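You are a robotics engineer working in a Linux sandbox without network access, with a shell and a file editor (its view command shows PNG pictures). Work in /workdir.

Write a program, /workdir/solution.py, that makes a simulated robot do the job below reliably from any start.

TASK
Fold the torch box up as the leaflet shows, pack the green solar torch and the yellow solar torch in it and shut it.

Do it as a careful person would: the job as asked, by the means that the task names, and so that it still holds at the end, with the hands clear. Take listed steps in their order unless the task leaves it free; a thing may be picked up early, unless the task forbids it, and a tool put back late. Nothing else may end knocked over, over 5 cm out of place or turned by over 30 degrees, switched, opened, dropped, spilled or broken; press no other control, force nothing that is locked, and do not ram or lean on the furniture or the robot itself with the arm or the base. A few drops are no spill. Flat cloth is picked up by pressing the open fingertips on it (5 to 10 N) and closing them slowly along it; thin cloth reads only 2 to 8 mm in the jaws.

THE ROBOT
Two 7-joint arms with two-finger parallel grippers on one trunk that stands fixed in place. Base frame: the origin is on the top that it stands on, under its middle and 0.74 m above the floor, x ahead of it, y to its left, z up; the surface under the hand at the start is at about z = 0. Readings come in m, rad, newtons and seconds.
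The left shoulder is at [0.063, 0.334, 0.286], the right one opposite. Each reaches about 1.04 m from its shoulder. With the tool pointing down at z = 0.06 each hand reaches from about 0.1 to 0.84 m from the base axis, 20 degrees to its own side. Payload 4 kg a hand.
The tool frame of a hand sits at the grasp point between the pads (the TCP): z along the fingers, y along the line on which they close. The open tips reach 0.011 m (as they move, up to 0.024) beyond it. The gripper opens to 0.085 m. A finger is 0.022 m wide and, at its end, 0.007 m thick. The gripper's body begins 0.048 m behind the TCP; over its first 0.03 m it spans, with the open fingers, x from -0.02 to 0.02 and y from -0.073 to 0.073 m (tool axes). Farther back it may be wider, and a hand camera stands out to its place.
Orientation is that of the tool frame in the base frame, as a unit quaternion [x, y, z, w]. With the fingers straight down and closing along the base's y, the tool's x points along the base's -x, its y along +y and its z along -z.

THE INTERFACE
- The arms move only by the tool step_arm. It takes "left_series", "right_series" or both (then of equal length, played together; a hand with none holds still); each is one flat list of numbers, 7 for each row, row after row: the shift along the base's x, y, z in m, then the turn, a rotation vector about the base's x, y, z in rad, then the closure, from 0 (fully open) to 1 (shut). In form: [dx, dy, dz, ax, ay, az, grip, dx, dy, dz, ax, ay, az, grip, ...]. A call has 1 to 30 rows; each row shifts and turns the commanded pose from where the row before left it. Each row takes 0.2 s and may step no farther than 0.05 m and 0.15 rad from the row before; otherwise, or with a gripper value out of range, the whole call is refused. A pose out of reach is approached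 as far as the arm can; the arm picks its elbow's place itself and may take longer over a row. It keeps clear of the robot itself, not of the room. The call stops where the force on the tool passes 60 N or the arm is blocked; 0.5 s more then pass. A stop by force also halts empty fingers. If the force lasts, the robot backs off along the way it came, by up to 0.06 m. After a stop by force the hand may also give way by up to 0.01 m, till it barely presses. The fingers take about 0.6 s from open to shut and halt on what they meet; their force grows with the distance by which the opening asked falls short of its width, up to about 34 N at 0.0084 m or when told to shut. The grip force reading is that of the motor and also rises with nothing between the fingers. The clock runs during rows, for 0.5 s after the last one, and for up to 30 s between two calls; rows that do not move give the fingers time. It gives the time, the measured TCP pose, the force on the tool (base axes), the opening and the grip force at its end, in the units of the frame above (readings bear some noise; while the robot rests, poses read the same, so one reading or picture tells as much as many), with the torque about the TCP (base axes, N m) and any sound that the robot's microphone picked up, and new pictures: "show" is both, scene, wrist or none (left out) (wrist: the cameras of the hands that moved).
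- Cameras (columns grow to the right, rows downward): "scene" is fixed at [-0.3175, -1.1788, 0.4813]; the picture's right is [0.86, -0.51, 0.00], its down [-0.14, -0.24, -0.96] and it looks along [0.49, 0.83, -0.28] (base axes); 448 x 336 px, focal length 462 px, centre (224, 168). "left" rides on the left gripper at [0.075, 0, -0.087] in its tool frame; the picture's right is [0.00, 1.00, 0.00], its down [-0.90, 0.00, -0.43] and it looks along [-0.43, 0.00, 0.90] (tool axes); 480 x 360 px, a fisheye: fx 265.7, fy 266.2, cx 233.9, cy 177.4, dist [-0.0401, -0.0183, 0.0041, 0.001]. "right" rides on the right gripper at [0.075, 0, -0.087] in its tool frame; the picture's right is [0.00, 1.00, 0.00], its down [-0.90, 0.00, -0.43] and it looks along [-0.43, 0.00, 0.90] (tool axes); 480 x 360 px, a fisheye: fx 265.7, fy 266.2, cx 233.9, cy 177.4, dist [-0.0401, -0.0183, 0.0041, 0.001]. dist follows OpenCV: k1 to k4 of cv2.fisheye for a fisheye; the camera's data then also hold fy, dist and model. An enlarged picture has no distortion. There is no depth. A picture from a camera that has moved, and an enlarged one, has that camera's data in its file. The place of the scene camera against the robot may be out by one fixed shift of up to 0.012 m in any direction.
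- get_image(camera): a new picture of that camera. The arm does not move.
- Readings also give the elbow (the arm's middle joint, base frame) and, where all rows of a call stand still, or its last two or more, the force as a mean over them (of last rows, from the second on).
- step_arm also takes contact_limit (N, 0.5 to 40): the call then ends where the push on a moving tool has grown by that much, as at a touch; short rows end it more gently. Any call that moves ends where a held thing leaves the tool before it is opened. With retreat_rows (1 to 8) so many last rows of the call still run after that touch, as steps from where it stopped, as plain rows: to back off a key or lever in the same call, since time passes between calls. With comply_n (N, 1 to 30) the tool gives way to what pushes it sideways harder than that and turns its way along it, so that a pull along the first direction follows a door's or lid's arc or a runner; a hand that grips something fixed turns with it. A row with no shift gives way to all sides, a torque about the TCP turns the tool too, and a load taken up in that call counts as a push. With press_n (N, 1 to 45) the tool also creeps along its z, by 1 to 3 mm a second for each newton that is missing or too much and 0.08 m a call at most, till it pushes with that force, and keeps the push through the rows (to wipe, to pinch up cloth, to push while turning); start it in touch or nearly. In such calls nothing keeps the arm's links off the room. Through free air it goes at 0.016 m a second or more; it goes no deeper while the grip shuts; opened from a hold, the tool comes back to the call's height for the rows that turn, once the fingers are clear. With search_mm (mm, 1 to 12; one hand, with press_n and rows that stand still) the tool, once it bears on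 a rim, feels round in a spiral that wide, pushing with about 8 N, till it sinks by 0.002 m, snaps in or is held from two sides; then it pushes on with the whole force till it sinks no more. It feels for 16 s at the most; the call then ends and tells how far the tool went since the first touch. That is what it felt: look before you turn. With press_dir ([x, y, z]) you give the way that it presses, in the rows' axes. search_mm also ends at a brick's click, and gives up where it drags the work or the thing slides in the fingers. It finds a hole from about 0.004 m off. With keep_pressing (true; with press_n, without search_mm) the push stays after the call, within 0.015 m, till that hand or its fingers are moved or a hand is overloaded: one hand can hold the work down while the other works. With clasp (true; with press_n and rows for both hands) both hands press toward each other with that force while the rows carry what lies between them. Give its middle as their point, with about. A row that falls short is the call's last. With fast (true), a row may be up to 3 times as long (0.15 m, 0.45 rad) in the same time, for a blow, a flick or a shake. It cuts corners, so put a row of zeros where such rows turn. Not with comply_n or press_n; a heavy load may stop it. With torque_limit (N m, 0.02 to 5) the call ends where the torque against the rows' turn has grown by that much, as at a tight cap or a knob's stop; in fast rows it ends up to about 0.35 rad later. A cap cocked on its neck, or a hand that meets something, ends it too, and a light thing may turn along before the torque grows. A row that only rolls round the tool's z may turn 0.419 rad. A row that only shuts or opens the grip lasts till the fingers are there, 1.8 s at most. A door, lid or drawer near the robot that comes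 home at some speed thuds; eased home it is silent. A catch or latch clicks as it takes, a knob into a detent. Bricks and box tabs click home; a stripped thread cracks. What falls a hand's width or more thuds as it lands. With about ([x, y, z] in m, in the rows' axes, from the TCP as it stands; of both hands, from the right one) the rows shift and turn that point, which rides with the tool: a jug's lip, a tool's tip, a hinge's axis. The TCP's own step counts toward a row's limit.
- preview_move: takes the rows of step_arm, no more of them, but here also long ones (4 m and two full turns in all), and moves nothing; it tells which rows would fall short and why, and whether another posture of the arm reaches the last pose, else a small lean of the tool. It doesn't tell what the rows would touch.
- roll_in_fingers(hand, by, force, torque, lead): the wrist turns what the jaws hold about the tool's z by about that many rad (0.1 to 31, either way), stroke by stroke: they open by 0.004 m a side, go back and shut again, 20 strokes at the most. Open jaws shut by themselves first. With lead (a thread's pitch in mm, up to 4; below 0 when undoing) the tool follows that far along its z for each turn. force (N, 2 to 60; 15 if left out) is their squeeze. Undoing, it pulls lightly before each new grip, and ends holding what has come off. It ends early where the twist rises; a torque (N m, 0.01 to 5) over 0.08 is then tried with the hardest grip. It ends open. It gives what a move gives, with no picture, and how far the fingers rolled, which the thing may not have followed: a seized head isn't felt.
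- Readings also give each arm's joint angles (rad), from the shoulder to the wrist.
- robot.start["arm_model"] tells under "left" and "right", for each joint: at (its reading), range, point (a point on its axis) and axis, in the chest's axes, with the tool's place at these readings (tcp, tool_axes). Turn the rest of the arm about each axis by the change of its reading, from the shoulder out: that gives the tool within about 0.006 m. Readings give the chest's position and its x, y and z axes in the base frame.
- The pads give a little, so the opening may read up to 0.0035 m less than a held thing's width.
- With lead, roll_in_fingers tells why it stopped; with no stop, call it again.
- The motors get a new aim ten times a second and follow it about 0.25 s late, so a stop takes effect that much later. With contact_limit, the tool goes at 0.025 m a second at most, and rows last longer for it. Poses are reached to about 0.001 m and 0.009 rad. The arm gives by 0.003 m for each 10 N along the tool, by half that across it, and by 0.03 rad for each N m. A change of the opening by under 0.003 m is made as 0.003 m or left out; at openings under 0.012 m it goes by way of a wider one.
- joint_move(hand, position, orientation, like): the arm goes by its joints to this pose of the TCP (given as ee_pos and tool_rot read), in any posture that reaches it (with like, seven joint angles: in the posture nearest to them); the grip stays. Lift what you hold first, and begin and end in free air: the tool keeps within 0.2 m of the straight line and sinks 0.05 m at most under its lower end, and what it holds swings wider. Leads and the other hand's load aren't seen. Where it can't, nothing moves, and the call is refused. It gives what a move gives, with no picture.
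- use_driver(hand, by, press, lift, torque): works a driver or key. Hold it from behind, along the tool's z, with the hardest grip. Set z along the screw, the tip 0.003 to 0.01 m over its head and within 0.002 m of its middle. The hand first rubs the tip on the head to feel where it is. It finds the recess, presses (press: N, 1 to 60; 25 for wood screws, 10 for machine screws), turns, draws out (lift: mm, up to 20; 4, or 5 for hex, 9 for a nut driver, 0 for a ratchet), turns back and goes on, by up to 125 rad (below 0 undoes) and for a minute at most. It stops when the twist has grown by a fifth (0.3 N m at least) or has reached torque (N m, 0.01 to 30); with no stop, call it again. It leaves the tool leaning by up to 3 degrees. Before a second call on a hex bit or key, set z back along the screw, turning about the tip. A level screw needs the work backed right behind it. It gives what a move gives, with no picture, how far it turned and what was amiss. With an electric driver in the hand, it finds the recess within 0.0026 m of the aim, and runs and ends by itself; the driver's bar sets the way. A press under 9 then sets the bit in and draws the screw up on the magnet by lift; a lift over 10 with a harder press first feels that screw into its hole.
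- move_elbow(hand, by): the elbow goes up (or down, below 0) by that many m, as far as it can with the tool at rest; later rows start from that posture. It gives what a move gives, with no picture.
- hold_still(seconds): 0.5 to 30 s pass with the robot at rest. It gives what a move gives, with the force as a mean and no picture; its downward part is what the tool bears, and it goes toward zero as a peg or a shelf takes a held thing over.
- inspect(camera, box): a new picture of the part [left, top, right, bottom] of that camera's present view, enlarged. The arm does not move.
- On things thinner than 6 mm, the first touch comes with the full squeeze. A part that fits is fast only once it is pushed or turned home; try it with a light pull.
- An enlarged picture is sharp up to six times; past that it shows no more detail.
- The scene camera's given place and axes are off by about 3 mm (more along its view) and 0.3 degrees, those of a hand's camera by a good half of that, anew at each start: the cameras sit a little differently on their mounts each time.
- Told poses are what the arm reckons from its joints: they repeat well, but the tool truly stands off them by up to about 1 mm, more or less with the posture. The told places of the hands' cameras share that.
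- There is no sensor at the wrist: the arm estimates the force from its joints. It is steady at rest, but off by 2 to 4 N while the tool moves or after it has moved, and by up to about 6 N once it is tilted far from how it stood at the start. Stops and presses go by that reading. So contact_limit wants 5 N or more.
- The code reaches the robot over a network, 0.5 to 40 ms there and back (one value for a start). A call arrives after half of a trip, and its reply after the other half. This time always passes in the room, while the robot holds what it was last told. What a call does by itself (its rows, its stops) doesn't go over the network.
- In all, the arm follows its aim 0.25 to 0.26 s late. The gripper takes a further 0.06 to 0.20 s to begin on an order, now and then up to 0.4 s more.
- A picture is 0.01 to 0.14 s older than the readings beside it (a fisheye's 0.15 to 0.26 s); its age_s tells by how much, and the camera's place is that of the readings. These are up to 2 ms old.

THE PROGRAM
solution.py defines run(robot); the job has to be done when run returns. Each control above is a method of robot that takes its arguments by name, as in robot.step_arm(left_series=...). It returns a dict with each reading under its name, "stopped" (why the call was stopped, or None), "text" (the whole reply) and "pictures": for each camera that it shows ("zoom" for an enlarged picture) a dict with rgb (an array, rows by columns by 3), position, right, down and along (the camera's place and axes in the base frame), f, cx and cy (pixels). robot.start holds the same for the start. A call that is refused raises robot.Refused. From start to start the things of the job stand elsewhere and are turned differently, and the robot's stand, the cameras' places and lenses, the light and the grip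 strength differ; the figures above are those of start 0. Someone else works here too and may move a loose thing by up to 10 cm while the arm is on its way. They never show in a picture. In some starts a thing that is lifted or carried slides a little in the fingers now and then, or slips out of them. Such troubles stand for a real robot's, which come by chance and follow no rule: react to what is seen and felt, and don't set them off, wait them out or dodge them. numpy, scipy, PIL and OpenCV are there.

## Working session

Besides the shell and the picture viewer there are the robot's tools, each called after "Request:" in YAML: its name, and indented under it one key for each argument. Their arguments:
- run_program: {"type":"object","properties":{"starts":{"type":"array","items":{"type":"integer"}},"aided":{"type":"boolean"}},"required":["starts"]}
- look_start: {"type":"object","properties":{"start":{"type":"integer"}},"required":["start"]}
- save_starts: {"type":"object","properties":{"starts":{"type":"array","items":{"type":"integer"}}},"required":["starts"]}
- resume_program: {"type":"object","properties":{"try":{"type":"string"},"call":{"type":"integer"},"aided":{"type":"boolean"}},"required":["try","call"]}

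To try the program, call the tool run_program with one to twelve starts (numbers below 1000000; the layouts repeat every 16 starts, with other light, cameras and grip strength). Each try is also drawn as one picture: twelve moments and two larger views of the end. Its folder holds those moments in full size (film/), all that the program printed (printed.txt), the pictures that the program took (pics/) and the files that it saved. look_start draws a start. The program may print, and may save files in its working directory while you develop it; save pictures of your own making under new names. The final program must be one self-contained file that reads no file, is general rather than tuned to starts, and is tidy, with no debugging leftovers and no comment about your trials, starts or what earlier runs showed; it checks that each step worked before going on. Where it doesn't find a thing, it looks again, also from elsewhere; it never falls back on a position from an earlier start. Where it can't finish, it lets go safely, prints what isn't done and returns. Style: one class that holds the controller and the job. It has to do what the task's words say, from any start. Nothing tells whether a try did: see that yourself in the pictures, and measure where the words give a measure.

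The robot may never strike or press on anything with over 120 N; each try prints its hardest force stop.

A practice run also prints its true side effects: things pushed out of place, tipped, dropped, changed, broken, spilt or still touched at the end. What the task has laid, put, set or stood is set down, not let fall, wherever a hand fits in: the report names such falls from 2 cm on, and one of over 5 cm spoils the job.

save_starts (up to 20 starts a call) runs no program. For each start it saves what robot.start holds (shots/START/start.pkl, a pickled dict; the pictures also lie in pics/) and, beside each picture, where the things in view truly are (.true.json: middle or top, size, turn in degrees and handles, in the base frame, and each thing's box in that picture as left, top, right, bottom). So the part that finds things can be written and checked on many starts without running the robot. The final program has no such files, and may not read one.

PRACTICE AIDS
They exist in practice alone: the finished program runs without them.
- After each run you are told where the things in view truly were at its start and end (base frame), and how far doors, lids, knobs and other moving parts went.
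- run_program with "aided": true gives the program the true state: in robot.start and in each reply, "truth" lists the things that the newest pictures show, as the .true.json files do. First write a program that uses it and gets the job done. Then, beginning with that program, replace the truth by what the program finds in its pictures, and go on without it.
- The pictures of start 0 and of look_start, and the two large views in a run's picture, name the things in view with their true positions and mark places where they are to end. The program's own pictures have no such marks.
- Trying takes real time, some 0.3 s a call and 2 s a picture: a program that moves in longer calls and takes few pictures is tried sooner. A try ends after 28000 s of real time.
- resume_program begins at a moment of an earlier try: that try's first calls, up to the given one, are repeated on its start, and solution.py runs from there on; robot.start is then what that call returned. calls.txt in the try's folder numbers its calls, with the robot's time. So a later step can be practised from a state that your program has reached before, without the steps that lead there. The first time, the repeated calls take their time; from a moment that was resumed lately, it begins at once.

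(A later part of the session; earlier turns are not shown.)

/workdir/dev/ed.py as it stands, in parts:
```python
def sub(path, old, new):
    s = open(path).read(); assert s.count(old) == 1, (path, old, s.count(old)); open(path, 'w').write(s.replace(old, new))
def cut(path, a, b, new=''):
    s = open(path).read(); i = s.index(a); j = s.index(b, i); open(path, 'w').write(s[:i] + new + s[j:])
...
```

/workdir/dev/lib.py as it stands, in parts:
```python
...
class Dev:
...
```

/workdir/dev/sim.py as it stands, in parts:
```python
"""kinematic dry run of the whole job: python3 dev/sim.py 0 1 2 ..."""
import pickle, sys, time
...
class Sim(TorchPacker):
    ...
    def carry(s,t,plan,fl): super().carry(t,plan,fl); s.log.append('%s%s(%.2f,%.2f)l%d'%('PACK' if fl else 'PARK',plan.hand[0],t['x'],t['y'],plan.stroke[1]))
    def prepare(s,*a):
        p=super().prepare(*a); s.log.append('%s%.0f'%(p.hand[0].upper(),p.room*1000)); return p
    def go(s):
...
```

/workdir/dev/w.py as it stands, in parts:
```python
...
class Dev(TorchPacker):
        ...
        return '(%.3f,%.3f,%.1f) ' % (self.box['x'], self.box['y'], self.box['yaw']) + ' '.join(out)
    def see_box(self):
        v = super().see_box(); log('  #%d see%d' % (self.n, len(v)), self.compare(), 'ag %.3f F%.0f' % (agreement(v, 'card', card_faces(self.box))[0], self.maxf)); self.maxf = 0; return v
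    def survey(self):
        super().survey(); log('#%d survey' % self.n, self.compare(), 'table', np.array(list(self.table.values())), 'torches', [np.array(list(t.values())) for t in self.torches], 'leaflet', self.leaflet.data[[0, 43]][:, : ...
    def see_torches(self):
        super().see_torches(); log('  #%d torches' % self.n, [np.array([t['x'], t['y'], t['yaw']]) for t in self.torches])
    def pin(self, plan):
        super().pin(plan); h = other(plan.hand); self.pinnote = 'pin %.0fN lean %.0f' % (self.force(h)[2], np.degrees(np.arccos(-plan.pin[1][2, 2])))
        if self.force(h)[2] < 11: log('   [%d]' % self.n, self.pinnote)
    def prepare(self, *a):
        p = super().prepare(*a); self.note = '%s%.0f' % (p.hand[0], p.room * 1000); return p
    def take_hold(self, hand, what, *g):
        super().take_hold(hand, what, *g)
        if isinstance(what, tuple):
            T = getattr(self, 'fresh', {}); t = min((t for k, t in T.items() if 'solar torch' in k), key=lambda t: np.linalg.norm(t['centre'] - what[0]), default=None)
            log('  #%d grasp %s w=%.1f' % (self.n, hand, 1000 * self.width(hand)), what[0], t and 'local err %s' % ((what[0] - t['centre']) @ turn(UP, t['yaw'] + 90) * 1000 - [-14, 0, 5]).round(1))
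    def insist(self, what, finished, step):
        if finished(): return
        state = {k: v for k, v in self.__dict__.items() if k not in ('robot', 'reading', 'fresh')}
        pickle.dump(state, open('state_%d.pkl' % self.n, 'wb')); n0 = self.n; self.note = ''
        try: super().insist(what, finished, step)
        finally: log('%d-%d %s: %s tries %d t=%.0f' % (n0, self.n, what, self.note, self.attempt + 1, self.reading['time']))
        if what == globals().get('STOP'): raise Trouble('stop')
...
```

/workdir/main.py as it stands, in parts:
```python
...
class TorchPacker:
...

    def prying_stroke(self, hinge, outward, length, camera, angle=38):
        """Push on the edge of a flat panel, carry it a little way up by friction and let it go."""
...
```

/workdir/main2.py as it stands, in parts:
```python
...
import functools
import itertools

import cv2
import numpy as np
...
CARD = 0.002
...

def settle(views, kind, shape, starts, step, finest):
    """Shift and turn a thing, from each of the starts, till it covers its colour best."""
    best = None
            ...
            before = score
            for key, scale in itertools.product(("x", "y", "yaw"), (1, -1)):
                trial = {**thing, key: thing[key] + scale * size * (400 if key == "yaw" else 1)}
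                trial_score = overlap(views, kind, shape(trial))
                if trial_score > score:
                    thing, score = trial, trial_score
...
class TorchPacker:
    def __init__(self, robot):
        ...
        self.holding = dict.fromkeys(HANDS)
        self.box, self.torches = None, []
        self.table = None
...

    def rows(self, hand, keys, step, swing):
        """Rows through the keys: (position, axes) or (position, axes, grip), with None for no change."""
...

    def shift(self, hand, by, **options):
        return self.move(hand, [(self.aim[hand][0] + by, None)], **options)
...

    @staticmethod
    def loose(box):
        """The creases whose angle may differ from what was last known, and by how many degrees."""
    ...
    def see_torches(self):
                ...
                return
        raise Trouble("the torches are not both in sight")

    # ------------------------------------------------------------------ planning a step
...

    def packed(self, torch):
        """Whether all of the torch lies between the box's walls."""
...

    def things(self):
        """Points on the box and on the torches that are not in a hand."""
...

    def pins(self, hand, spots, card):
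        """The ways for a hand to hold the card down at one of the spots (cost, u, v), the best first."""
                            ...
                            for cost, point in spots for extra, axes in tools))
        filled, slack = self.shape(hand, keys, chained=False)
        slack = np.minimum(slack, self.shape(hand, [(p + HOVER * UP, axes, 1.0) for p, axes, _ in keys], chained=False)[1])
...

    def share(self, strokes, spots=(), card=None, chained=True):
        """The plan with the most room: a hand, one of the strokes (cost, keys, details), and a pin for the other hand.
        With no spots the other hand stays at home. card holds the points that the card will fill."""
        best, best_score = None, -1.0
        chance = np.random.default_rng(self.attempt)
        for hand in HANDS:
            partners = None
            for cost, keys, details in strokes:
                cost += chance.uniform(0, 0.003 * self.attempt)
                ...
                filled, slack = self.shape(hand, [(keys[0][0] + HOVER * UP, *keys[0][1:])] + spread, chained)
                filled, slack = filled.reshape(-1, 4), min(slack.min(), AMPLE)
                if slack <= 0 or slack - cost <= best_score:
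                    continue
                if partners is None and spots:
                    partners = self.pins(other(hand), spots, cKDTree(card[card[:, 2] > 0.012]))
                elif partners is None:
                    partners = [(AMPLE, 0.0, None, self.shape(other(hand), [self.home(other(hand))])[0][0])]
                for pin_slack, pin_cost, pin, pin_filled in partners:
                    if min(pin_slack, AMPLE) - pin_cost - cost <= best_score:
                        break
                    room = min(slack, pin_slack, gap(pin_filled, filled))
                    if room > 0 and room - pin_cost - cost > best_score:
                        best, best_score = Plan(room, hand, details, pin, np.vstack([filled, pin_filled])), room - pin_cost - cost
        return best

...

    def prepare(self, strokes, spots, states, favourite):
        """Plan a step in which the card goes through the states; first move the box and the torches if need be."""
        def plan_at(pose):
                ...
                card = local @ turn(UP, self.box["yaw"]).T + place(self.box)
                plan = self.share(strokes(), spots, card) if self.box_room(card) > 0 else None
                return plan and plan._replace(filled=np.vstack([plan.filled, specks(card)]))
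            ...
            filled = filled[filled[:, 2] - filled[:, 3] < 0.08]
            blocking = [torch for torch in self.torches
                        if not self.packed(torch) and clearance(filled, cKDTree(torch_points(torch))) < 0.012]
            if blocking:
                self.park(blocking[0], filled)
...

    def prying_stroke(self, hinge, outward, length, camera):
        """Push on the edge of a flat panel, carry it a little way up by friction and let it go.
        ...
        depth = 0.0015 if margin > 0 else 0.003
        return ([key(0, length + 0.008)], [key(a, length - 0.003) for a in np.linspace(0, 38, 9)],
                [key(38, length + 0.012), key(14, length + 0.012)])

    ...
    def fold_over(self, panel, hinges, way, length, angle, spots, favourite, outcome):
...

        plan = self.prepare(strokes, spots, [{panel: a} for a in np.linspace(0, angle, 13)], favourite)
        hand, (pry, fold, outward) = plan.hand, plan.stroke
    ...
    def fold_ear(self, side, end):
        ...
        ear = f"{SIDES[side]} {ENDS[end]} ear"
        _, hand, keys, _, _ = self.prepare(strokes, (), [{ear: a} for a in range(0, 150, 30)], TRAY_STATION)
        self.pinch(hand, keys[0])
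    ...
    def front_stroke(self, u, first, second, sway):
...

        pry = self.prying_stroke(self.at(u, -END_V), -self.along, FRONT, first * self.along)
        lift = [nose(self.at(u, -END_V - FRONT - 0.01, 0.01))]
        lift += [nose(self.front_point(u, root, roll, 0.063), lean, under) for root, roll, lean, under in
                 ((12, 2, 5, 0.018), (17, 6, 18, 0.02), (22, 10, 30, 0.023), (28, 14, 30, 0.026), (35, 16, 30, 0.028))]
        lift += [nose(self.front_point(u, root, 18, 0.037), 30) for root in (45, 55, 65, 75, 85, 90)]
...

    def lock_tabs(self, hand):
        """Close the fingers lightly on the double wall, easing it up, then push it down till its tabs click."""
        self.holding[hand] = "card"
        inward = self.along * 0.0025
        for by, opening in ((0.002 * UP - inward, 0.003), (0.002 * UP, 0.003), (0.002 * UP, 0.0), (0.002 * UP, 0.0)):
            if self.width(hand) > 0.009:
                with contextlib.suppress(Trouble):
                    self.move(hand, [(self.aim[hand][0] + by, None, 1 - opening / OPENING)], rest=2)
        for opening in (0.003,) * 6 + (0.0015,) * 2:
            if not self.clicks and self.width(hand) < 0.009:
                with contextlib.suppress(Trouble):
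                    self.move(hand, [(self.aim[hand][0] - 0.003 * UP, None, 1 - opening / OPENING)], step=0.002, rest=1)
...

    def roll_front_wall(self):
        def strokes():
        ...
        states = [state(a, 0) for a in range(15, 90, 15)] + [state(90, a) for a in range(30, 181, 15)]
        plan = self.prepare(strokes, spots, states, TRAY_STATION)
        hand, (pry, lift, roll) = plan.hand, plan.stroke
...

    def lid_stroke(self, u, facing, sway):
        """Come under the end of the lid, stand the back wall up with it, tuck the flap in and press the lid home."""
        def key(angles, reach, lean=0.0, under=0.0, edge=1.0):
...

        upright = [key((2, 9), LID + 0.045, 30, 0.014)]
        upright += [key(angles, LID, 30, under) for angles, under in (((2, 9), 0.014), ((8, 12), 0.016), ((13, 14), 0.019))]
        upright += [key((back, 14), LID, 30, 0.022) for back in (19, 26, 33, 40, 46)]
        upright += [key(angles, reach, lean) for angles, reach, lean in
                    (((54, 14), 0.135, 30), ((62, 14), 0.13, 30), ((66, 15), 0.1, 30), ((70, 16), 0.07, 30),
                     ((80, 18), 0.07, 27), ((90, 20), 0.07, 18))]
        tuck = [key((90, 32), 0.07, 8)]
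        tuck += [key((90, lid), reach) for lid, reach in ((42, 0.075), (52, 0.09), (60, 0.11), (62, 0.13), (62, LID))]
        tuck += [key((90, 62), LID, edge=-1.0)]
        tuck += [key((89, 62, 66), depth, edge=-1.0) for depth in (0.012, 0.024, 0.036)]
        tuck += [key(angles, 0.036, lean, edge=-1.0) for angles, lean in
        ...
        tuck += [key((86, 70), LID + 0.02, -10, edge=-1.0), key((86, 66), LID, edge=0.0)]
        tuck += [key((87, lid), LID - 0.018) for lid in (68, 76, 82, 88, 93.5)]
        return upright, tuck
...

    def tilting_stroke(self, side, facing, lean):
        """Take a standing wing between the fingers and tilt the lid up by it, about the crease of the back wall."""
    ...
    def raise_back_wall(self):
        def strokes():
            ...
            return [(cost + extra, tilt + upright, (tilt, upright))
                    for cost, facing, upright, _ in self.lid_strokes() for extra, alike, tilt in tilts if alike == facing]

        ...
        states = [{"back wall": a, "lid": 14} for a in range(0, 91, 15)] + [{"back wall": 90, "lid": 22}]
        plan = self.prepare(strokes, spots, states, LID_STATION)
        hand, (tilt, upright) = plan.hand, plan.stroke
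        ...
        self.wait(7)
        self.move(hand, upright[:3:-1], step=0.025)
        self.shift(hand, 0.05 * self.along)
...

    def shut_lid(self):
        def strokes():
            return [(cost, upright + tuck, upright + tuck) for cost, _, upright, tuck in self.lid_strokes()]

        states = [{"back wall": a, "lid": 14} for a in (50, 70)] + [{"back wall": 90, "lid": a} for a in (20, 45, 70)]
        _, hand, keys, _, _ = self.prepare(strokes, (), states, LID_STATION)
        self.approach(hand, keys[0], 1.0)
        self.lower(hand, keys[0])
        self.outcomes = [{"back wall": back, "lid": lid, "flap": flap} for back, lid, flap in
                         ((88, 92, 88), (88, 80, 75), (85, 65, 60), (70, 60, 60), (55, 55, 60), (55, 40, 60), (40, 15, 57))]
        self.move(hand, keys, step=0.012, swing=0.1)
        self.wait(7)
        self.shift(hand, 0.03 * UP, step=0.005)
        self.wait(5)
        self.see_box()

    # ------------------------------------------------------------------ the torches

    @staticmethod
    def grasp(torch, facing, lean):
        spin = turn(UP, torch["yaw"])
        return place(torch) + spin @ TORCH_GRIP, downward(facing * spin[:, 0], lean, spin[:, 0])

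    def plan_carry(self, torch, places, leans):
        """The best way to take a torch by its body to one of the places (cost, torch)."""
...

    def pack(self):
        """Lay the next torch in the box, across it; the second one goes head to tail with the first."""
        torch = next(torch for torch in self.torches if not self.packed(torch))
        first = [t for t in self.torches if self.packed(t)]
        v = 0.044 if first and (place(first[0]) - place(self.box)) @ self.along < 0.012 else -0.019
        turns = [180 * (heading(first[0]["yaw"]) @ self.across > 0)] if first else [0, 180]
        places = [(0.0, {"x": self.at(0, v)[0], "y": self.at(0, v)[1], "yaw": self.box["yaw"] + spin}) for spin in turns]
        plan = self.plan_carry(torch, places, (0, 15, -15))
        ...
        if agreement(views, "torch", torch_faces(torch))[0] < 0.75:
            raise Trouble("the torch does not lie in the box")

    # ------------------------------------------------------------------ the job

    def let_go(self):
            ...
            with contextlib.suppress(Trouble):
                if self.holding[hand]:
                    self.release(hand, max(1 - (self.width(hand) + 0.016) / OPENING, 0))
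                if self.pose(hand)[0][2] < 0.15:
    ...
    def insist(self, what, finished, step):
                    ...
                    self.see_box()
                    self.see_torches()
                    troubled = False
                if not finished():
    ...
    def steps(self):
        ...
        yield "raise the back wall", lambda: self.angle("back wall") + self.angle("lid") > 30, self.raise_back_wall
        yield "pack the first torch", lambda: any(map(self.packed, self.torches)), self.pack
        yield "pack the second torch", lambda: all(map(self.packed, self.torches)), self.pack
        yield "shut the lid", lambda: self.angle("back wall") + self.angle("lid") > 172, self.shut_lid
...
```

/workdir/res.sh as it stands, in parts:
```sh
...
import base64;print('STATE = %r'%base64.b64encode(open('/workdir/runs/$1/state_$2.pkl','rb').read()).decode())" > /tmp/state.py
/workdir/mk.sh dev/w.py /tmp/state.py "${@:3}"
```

```bash
cd /workdir; PYTHONPATH=dev python3 - <<'EOF'
from ed import *
sub(A, 'import itertools\n', 'import itertools\nimport re\n')
sub(A, '''def settle(views, kind, shape, starts, step, finest):
    """Shift and turn a thing, from each of the starts, till it covers its colour best."""''', '''def settle(views, kind, shape, starts, step, finest, creases=()):
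    """Shift, turn and bend a thing, from each of the starts, till it covers its colour best."""''')
sub(A, '''itertools.product(("x", "y", "yaw"), (1, -1)):
                trial = {**thing, key: thing[key] + scale * size * (400 if key == "yaw" else 1)}
                trial_score = overlap(views, kind, shape(trial))
                if trial_score > score:''', '''itertools.product(("x", "y", "yaw", *creases), (1, -1)):
                trial = {**thing, key: thing[key] + scale * size * (1 if key in "xy" else 400)}
                trial_score = overlap(views, kind, shape(trial))
                if trial_score > score + 60 * (key in creases):''')
sub(B, 'self.box, self.torches = None, []', 'self.box, self.torches, self.packed = None, [], []')
cut(B, '    def rows(self', '    def shift(self', '''    def divided(self, hand, keys, step, swing):
        """A key for each row on the way through the keys: (position, axes) or (position, axes, grip), None for no change."""
        path = [(*self.aim[hand], self.grip[hand])]
        for key in keys:
            position, axes, grip = path[-1]
            shift = np.zeros(3) if key[0] is None else key[0] - position
            spin = np.zeros(3) if key[1] is None else Rotation.from_matrix(key[1] @ axes.T).as_rotvec()
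            closing = key[2] - grip if len(key) > 2 else 0.0
            count = int(np.ceil(max(np.linalg.norm(shift) / step, np.linalg.norm(spin) / swing, 0.5) - 1e-6))
            path += [(position + part * shift, cv2.Rodrigues(part * spin)[0] @ axes, grip + part * closing)
                     for part in np.arange(1, count + 1) / count]
        return path[1:]

    def move(self, hand, keys, step=0.04, swing=0.14, rest=0, **options):
        """Play the keys. Tells whether the call ended at a touch that was asked for."""
        path = self.divided(hand, [*keys, *[(None, None)] * rest], step, swing)
        while path:
            part, path = path[:30], path[30:]
            rows = [[*(b[0] - a[0]), *Rotation.from_matrix(b[1] @ a[1].T).as_rotvec(), np.clip(b[2], 0, 1)]
                    for a, b in zip([self.aim[hand], *part], part)]
            reply = self.call("step_arm", **{hand + "_series": np.ravel(rows).tolist()}, **options)
            stop = reply["stopped"] or ("short of its aim" if "out of reach" in reply["text"] else "")
            row = re.search(r"row (\\d+)", stop)
            done = min(int(row[1]), len(part)) - 1 if row else len(part) - 1
            self.aim[hand], self.grip[hand] = self.pose(hand) if stop else part[done][:2], part[done][2]
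            if "as much as was asked" in stop:
                return True
            if "left the tool" in stop and not self.holding[hand]:
                path = self.divided(hand, part[done + 1:] + path or part[-1:], step, swing)
            elif stop:
                raise Trouble(f"the {hand} hand was {stop}")
        return False

''')
# looking
cut(C, '    def see_box(self):', '    @staticmethod\n    def loose', '''    def see_box(self):
        """Look at the box anew: where it is, which of the outcomes came about, and how its panels stand."""
        def likeliest(pose):
            return max(({**guess, **pose} for guess in guesses),
                       key=lambda b: overlap(views, "card", card_faces(b)) + 100 * ({**guesses[0], **pose} == b))

        views, guesses = [], [{**self.box, **outcome} for outcome in self.outcomes]
        creases = [name for name in ("back wall", "lid") if name in self.outcomes[0]]
        for again in range(3):
            views.append(self.look(self.at(0, 0.04), np.vstack(card_faces(guesses[0]))[::4], views))
            starts = [{**guess, "x": guess["x"] + dx, "y": guess["y"] + dy} for guess in (guesses[0], likeliest({}))
                      for dx, dy in itertools.product((0, -0.07, 0.07)[:1 + 2 * again], repeat=2)]
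            box = settle(views, "card", card_faces, starts, 0.02, 0.002)
            box = settle(views, "card", card_faces, [likeliest({key: box[key] for key in POSE_SPREAD})], 0.016, 0.002, creases)
            box = fit_card(views, box, {**POSE_SPREAD, **self.loose(box)})[0]
            share, pixels = agreement(views, "card", card_faces(box))
            if share > 0.92 and pixels > 8000:
                self.box, self.outcomes = box, [{}]
                return views
        raise Trouble("the box does not look as it should")

''')
cut(C, '    def see_torches(self):', '        raise Trouble("the torches are not both in sight")\n', '''    def sort_torches(self, torches):
        """Tell the torches that are yet to be packed from those that are: one alone has to leave room for the other."""
        self.torches, self.packed = [], []
        local = [(torch_points(torch) - place(self.box)) @ turn(UP, self.box["yaw"]) for torch in torches]
        within = [self.angle("inner wall") == 90 and (abs(points[:, :2]) < [SIDE_U + 0.004, END_V + 0.004]).all() for points in local]
        for torch, points, inside in zip(torches, local, within):
            if inside and (len(torches) + len(self.packed) == sum(within) == 2 or points[:, 1].max() < 0.02 or points[:, 1].min() > 0.004):
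                self.packed.append((points[:, 1].mean(), wrap(torch["yaw"] - self.box["yaw"])))
            else:
                self.torches.append(torch)

    def see_torches(self):
        """Find both torches anew, from above where they were or else from all round."""
        views = [self.look(place(torch), torch_points(torch)) for torch in self.torches]
        views.append(self.look(place(self.box), card_faces(self.box)[0], views))
        for stations in ((), NEAR_STATIONS, FAR_STATIONS):
            views += self.overview(stations) if stations else []
            torches = self.search_torches(views)
            if len(torches) == 2:
                return self.sort_torches(torches)
'''.replace("(len(torches) + len(self.packed) == sum(within) == 2 or", "(all(within) or"))
# planning
cut(D, '    def packed(self, torch):', '    def things(self):')
cut(D, '    def pins(self, hand, spots, card):', '        filled, slack = self.shape(hand, keys, chained=False)', '''    def pins(self, spots):
        """The ways (cost, key) to hold the card down at one of the spots (cost, u, v)."""
        leans = [(0, UP)] + [(25, heading(self.box["yaw"] + way)) for way in range(0, 360, 45)]
        tools = [(0.0001 * lean[0], downward(heading(self.box["yaw"] + camera), *lean))
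                 for camera in range(0, 360, 90) for lean in leans]
        spots = [(cost, self.at(u, v, CARD)) for cost, u, v in spots if self.support(self.at(u, v)) > 0.02]
        return [(cost + extra, (point + abs(axes[2, :2]) @ [PAD_HALF, PAD_THICK] * UP - TIP * axes[:, 2], axes, 1.0))
                for cost, point in spots for extra, axes in tools]

    def backstops(self):
        """The ways (cost, key) to stand the shut fingertips behind the upright back wall."""
        tools = [downward(heading(self.box["yaw"] + camera), lean, self.along) for camera in range(0, 360, 90) for lean in (20, 30)]
        return [(0.1 * abs(u), (self.at(u, END_V + 0.0025 + abs(self.along @ axes[:, :2]) @ [PAD_HALF, PAD_THICK], 0.03)
                                - TIP * axes[:, 2], axes, 1.0)) for u in (0, -0.03, 0.03) for axes in tools]

    def stands(self, hand, helps, card):
        """Those of the helps (cost, key) that a hand has room for, the best first."""
        if not helps:
            return []
        costs, keys = zip(*helps)
''')
cut(D, '    def share(self, strokes', '        best, best_score = None, -1.0', '''    def share(self, strokes, helps=None, card=None, joins=0.0, chained=True):
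        """The plan with the most room: a hand, one of the strokes (cost, keys, details), and one of the helps for the other.

        The helper stays at home till the share joins of the stroke is done. card holds the points that the card will fill."""
''')
sub(D, '''                filled, slack = filled.reshape(-1, 4), min(slack.min(), AMPLE)
''', '''                early, late = (part.reshape(-1, 4) for part in np.split(filled, [int(joins * len(filled))]))
                slack = min(slack.min(), AMPLE, gap(resting, early) if joins else AMPLE)
''')
sub(D, '''            partners = None
''', '''            resting = self.shape(other(hand), [self.home(other(hand))])[0][0]
            partners = None if helps else [(AMPLE, 0.0, None, resting)]
''')
sub(D, '''                if partners is None and spots:
                    partners = self.pins(other(hand), spots, cKDTree(card[card[:, 2] > 0.012]))
                elif partners is None:
                    partners = [(AMPLE, 0.0, None, self.shape(other(hand), [self.home(other(hand))])[0][0])]
''', '''                if partners is None:
                    partners = self.stands(other(hand), helps(), cKDTree(card[(card[:, 2] > 0.012) & (joins == 0)]))
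''')
sub(D, 'gap(pin_filled, filled))', 'gap(pin_filled, late))')
sub(D, '''                        best, best_score = Plan(room, hand, details, pin, np.vstack([filled, pin_filled])), room - pin_cost - cost
''', '''                        best = Plan(room, hand, details, pin, np.vstack([early, late, pin_filled]))
                        best_score = room - pin_cost - cost
''')
sub(D, 'def prepare(self, strokes, spots, states, favourite):', 'def prepare(self, strokes, helps, states, favourite, joins=0.0):')
sub(D, 'self.share(strokes(), spots, card)', 'self.share(strokes(), helps, card, joins)')
sub(D, '''            blocking = [torch for torch in self.torches
                        if not self.packed(torch) and clearance(filled, cKDTree(torch_points(torch))) < 0.012]
''', '''            blocking = [torch for torch in self.torches if clearance(filled, cKDTree(torch_points(torch))) < 0.012]
''')
# steps
sub(E, 'self.prepare(strokes, spots, [{panel', 'self.prepare(strokes, lambda: self.pins(spots), [{panel')
sub(E, 'self.prepare(strokes, (), [{ear', 'self.prepare(strokes, None, [{ear')
sub(E, 'self.prepare(strokes, spots, states, TRAY_STATION)', 'self.prepare(strokes, lambda: self.pins(spots), states, TRAY_STATION)')
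sub(E, 'self.prepare(strokes, spots, states, LID_STATION)', 'self.prepare(strokes, lambda: self.pins(spots), states, LID_STATION)')
sub(E, 'def prying_stroke(self, hinge, outward, length, camera):', 'def prying_stroke(self, hinge, outward, length, camera, angle=38):')
sub(E, '''np.linspace(0, 38, 9)],
                [key(38, length + 0.012), key(14, length + 0.012)])''', '''np.linspace(0, angle, 9)],
                [key(angle, length + 0.012), key(0.7 * angle, length + 0.012), key(14, length + 0.012)])''')
sub(E, 'FRONT, first * self.along)', 'FRONT, first * self.along, 52)')
sub(E, 'FRONT - 0.01, 0.01))]', 'FRONT - 0.01, 0.005))]')
sub(E, '((12, 2, 5, 0.018), (17, 6, 18, 0.02),', '((12, 2, 5, 0.023), (17, 6, 18, 0.022),')
cut(E, '    def lock_tabs', '    def roll_front_wall', '''    def lock_tabs(self, hand):
        """Close the fingers lightly on the double wall, easing it up, then push it down till its tabs click."""
        for inward, opening in ((0.0025, 0.003), (0.0, 0.003), (0.0, 0.0), (0.0, 0.0)):
            if self.width(hand) > 0.009:
                self.move(hand, [(self.aim[hand][0] + 0.002 * UP - inward * self.along, None, 1 - opening / OPENING)], rest=2)
        for opening in (0.003,) * 6 + (0.0015,) * 2:
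            if not self.clicks and self.width(hand) < 0.009:
                self.move(hand, [(self.aim[hand][0] - 0.003 * UP, None, 1 - opening / OPENING)], step=0.002, rest=1)
        self.set_grip(hand, 0.7)

''')
sub(E, 'def lid_stroke(self, u, facing, sway):\n        """Come under the end of the lid, stand the back wall up with it, tuck the flap in and press the lid home."""', 
 'def lid_stroke(self, u, facing, sway, slope):\n        """Come under the end of the lid and stand the back wall up with it; bend the lid over; tuck the flap in; press."""')
cut(E, '        upright = [key((2, 9), LID + 0.045', '        upright += [key(angles, reach, lean)', '''        low = [angles for angles in ((2, 9), (8, 12), (13, 14), (19, 14), (26, 14), (33, 14))
               if sum(angles) > self.angle("back wall") + self.angle("lid") - 12 or angles[0] > 15]
        upright = [key(low[0], LID + 0.045, slope, 0.014)]
        upright += [key(angles, LID, slope, min(0.013 + 0.0005 * angles[0], 0.022)) for angles in low]
        upright += [key((back, 14), LID, 30, 0.022) for back in (40, 46)]
''')
cut(E, '        tuck = [key((90, 32), 0.07, 8)]', '        tuck += [key((89, 62, 66)', '''        over = [key((90, 32), 0.07, 8)]
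        over += [key((90, lid), reach) for lid, reach in ((42, 0.075), (52, 0.09), (60, 0.11), (62, 0.13), (62, LID))]
        tuck = [key((90, 62), LID, edge=-1.0)]
''')
cut(E, '        tuck += [key((87, lid), LID - 0.018)', '    def tilting_stroke', '''        return upright, over, tuck, [key((87, lid), LID - 0.018) for lid in (68, 76, 82, 88, 93.5)]

    def lid_strokes(self, slopes):
        for u, facing, sway, slope in itertools.product((0, 0.04, -0.04, 0.07), (1, -1), (0, 15), slopes):
            yield 0.05 * abs(u) + 0.0003 * sway - 0.0002 * (slope - 30), facing, self.lid_stroke(self.far * u, facing, sway, slope)

''')
sub(E, 'for cost, facing, upright, _ in self.lid_strokes() for', 'for cost, facing, (upright, *_) in self.lid_strokes([30]) for')
sub(E, 'upright[:3:-1]', 'upright[:-12:-1]')
cut(E, '    def shut_lid(self):', '    # ------------------------------------------------------------------ the torches', '''    def shut_lid(self):
        """One hand brings the lid over and tucks the flap in; the other keeps the box from sliding away from it."""
        def strokes():
            return [(cost, sum(parts, []), parts) for cost, _, parts in self.lid_strokes([30, 18])]

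        states = [{"back wall": a, "lid": 14} for a in (50, 70)] + [{"back wall": 90, "lid": a} for a in (20, 45, 70)]
        plan = self.prepare(strokes, self.backstops, states, LID_STATION, joins=0.5)
        hand, (upright, over, tuck, press) = plan.hand, plan.stroke
        self.approach(hand, upright[0], 1.0)
        self.lower(hand, upright[0])
        self.outcomes = [{"back wall": back, "lid": lid, "flap": flap} for back, lid, flap in
                         ((88, 92, 88), (88, 80, 80), (85, 65, 60), (60, 55, 60), (45, 45, 60), (39, 33, 60), (35, 8, 57))]
        self.move(hand, upright + over, step=0.012, swing=0.1)
        self.box.update({"back wall": 90, "lid": 62})
        self.travel(other(hand), *plan.pin)
        self.move(hand, tuck, step=0.008, swing=0.1)
        self.lower(hand, *press)
        self.wait(7)
        self.shift(hand, 0.03 * UP, step=0.005)
        self.shift(other(hand), 0.02 * self.along + 0.01 * UP, step=0.01)
        self.wait(5)
        self.see_box()

''')
cut(E, '    def pack(self):', '        places = [(0.0, {"x"', '''    def pack(self):
        """Lay the next torch in the box, across it; the second one goes head to tail with the first."""
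        torch, v, turns = self.torches[0], -0.019, (0, 180)
        for first_v, first_turn in self.packed:
            v, turns = 0.044 if first_v < 0.012 else -0.019, [180 * (abs(first_turn) < 90)]
''')
sub(E, '''            raise Trouble("the torch does not lie in the box")
''', '''            raise Trouble("the torch does not lie in the box")
        self.packed.append((v, wrap(torch["yaw"] - self.box["yaw"])))
        self.torches.pop(0)
''')
sub(E, '''                if self.holding[hand]:
                    self.release''', '''                if self.holding[hand] or self.width(hand) > 0.002:
                    self.holding[hand] = None
                    self.release''')
sub(E, '''                    self.see_torches()
''', '''                    if self.torches:
                        self.see_torches()
''')
sub(E, '''lambda: any(map(self.packed, self.torches)), self.pack''', '''lambda: len(self.packed) > 0, self.pack''')
sub(E, '''lambda: all(map(self.packed, self.torches)), self.pack''', '''lambda: len(self.packed) > 1, self.pack''')
sub('dev/w.py', 'def prepare(self, *a):\n        p = super().prepare(*a)', 'def prepare(self, *a, **k):\n        p = super().prepare(*a, **k)')
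sub('dev/sim.py', 'def prepare(s,*a):\n        p=super().prepare(*a)', 'def prepare(s,*a,**k):\n        p=super().prepare(*a,**k)')
sub('dev/w.py', "for t in self.torches])\n    def pin", "for t in self.torches], self.packed)\n    def pin")
EOF
./mk.sh; export OMP_NUM_THREADS=1 OPENBLAS_NUM_THREADS=1; (python3 dev/sim.py 0 14 > /tmp/s1 2>&1 &  python3 dev/sim.py 12 7 3 > /tmp/s2 2>&1; wait); cat /tmp/s1 /tmp/s2
```

```text
0 R29 PARKl(0.54,0.26)l15 DRAG(0.255,0.060,0) R30 L20 R12 R17 DRAG(0.255,0.030,0) L30 DRAG(0.255,0.060,0) R20 L30 L30 DRAG(0.245,-0.115,0) R26 L17 PACKl(0.24,-0.13)l0 PACKr(0.24,-0.07)l15 DRAG(0.245,-0.145,0) R21 | sim 675 s cpu 33 s
14 PARKr(0.32,-0.44)l15 L28 PARKl(0.50,0.42)l30 DRAG(0.225,0.060,0) R29 L30 DRAG(0.225,0.030,0) R30 R24 DRAG(0.240,0.030,0) L23 DRAG(0.255,0.060,0) R20 L30 L30 DRAG(0.230,-0.115,0) R28 L19 PACKl(0.23,-0.13)l0 PACKr(0.23,-0.07)l0 DRAG(0.230,-0.145,0) R23 | sim 719 s cpu 39 s
12 L30 L20 R29 DRAG(0.270,-0.060,-180) L19 L30 R24 PARKl(0.32,0.36)l-15 L23 R30 R30 DRAG(0.245,0.115,-180) L30 R17 PACKr(0.24,0.13)l0 PACKl(0.24,0.07)l0 DRAG(0.245,0.145,-180) L21 | sim 621 s cpu 21 s
7 L26 DRAG(0.270,-0.060,-180) L29 R30 L19 L30 R24 L23 R30 R30 DRAG(0.245,0.115,-180) L30 R17 PACKr(0.24,0.13)l0 PACKr(0.24,0.07)l0 DRAG(0.245,0.145,-180) L21 | sim 620 s cpu 22 s
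3 PARKr(0.32,-0.46)l30 R30 PARKr(0.54,0.18)l0 DRAG(0.255,0.060,0) R30 L30 R12 R30 DRAG(0.270,0.060,0) L24 R23 L30 L30 DRAG(0.245,-0.115,0) R30 L17 PACKl(0.24,-0.13)l0 PACKr(0.24,-0.07)l0 DRAG(0.245,-0.145,0) R21 | sim 669 s cpu 34 s
```

```bash
cd /workdir; ls; wc -l src/*.py; cat mk.sh
```

```text
__pycache__
a.png
b.png
dev
dump.py
gripview.py
lg.sh
m_scene.png
main.py
main2.py
mk.sh
mont.py
montage.py
ortho.py
pics
res.sh
runs
shots
solution.py
src
start0
topdown.py
tv.py
  355 src/a_head.py
  238 src/b_motion.py
  171 src/c_look.py
  169 src/d_plan.py
  507 src/e_steps.py
 1440 total
#!/bin/bash
cd /workdir; cat src/*.py > main2.py; cat main2.py "$@" > solution.py
python3 -m py_compile solution.py
```

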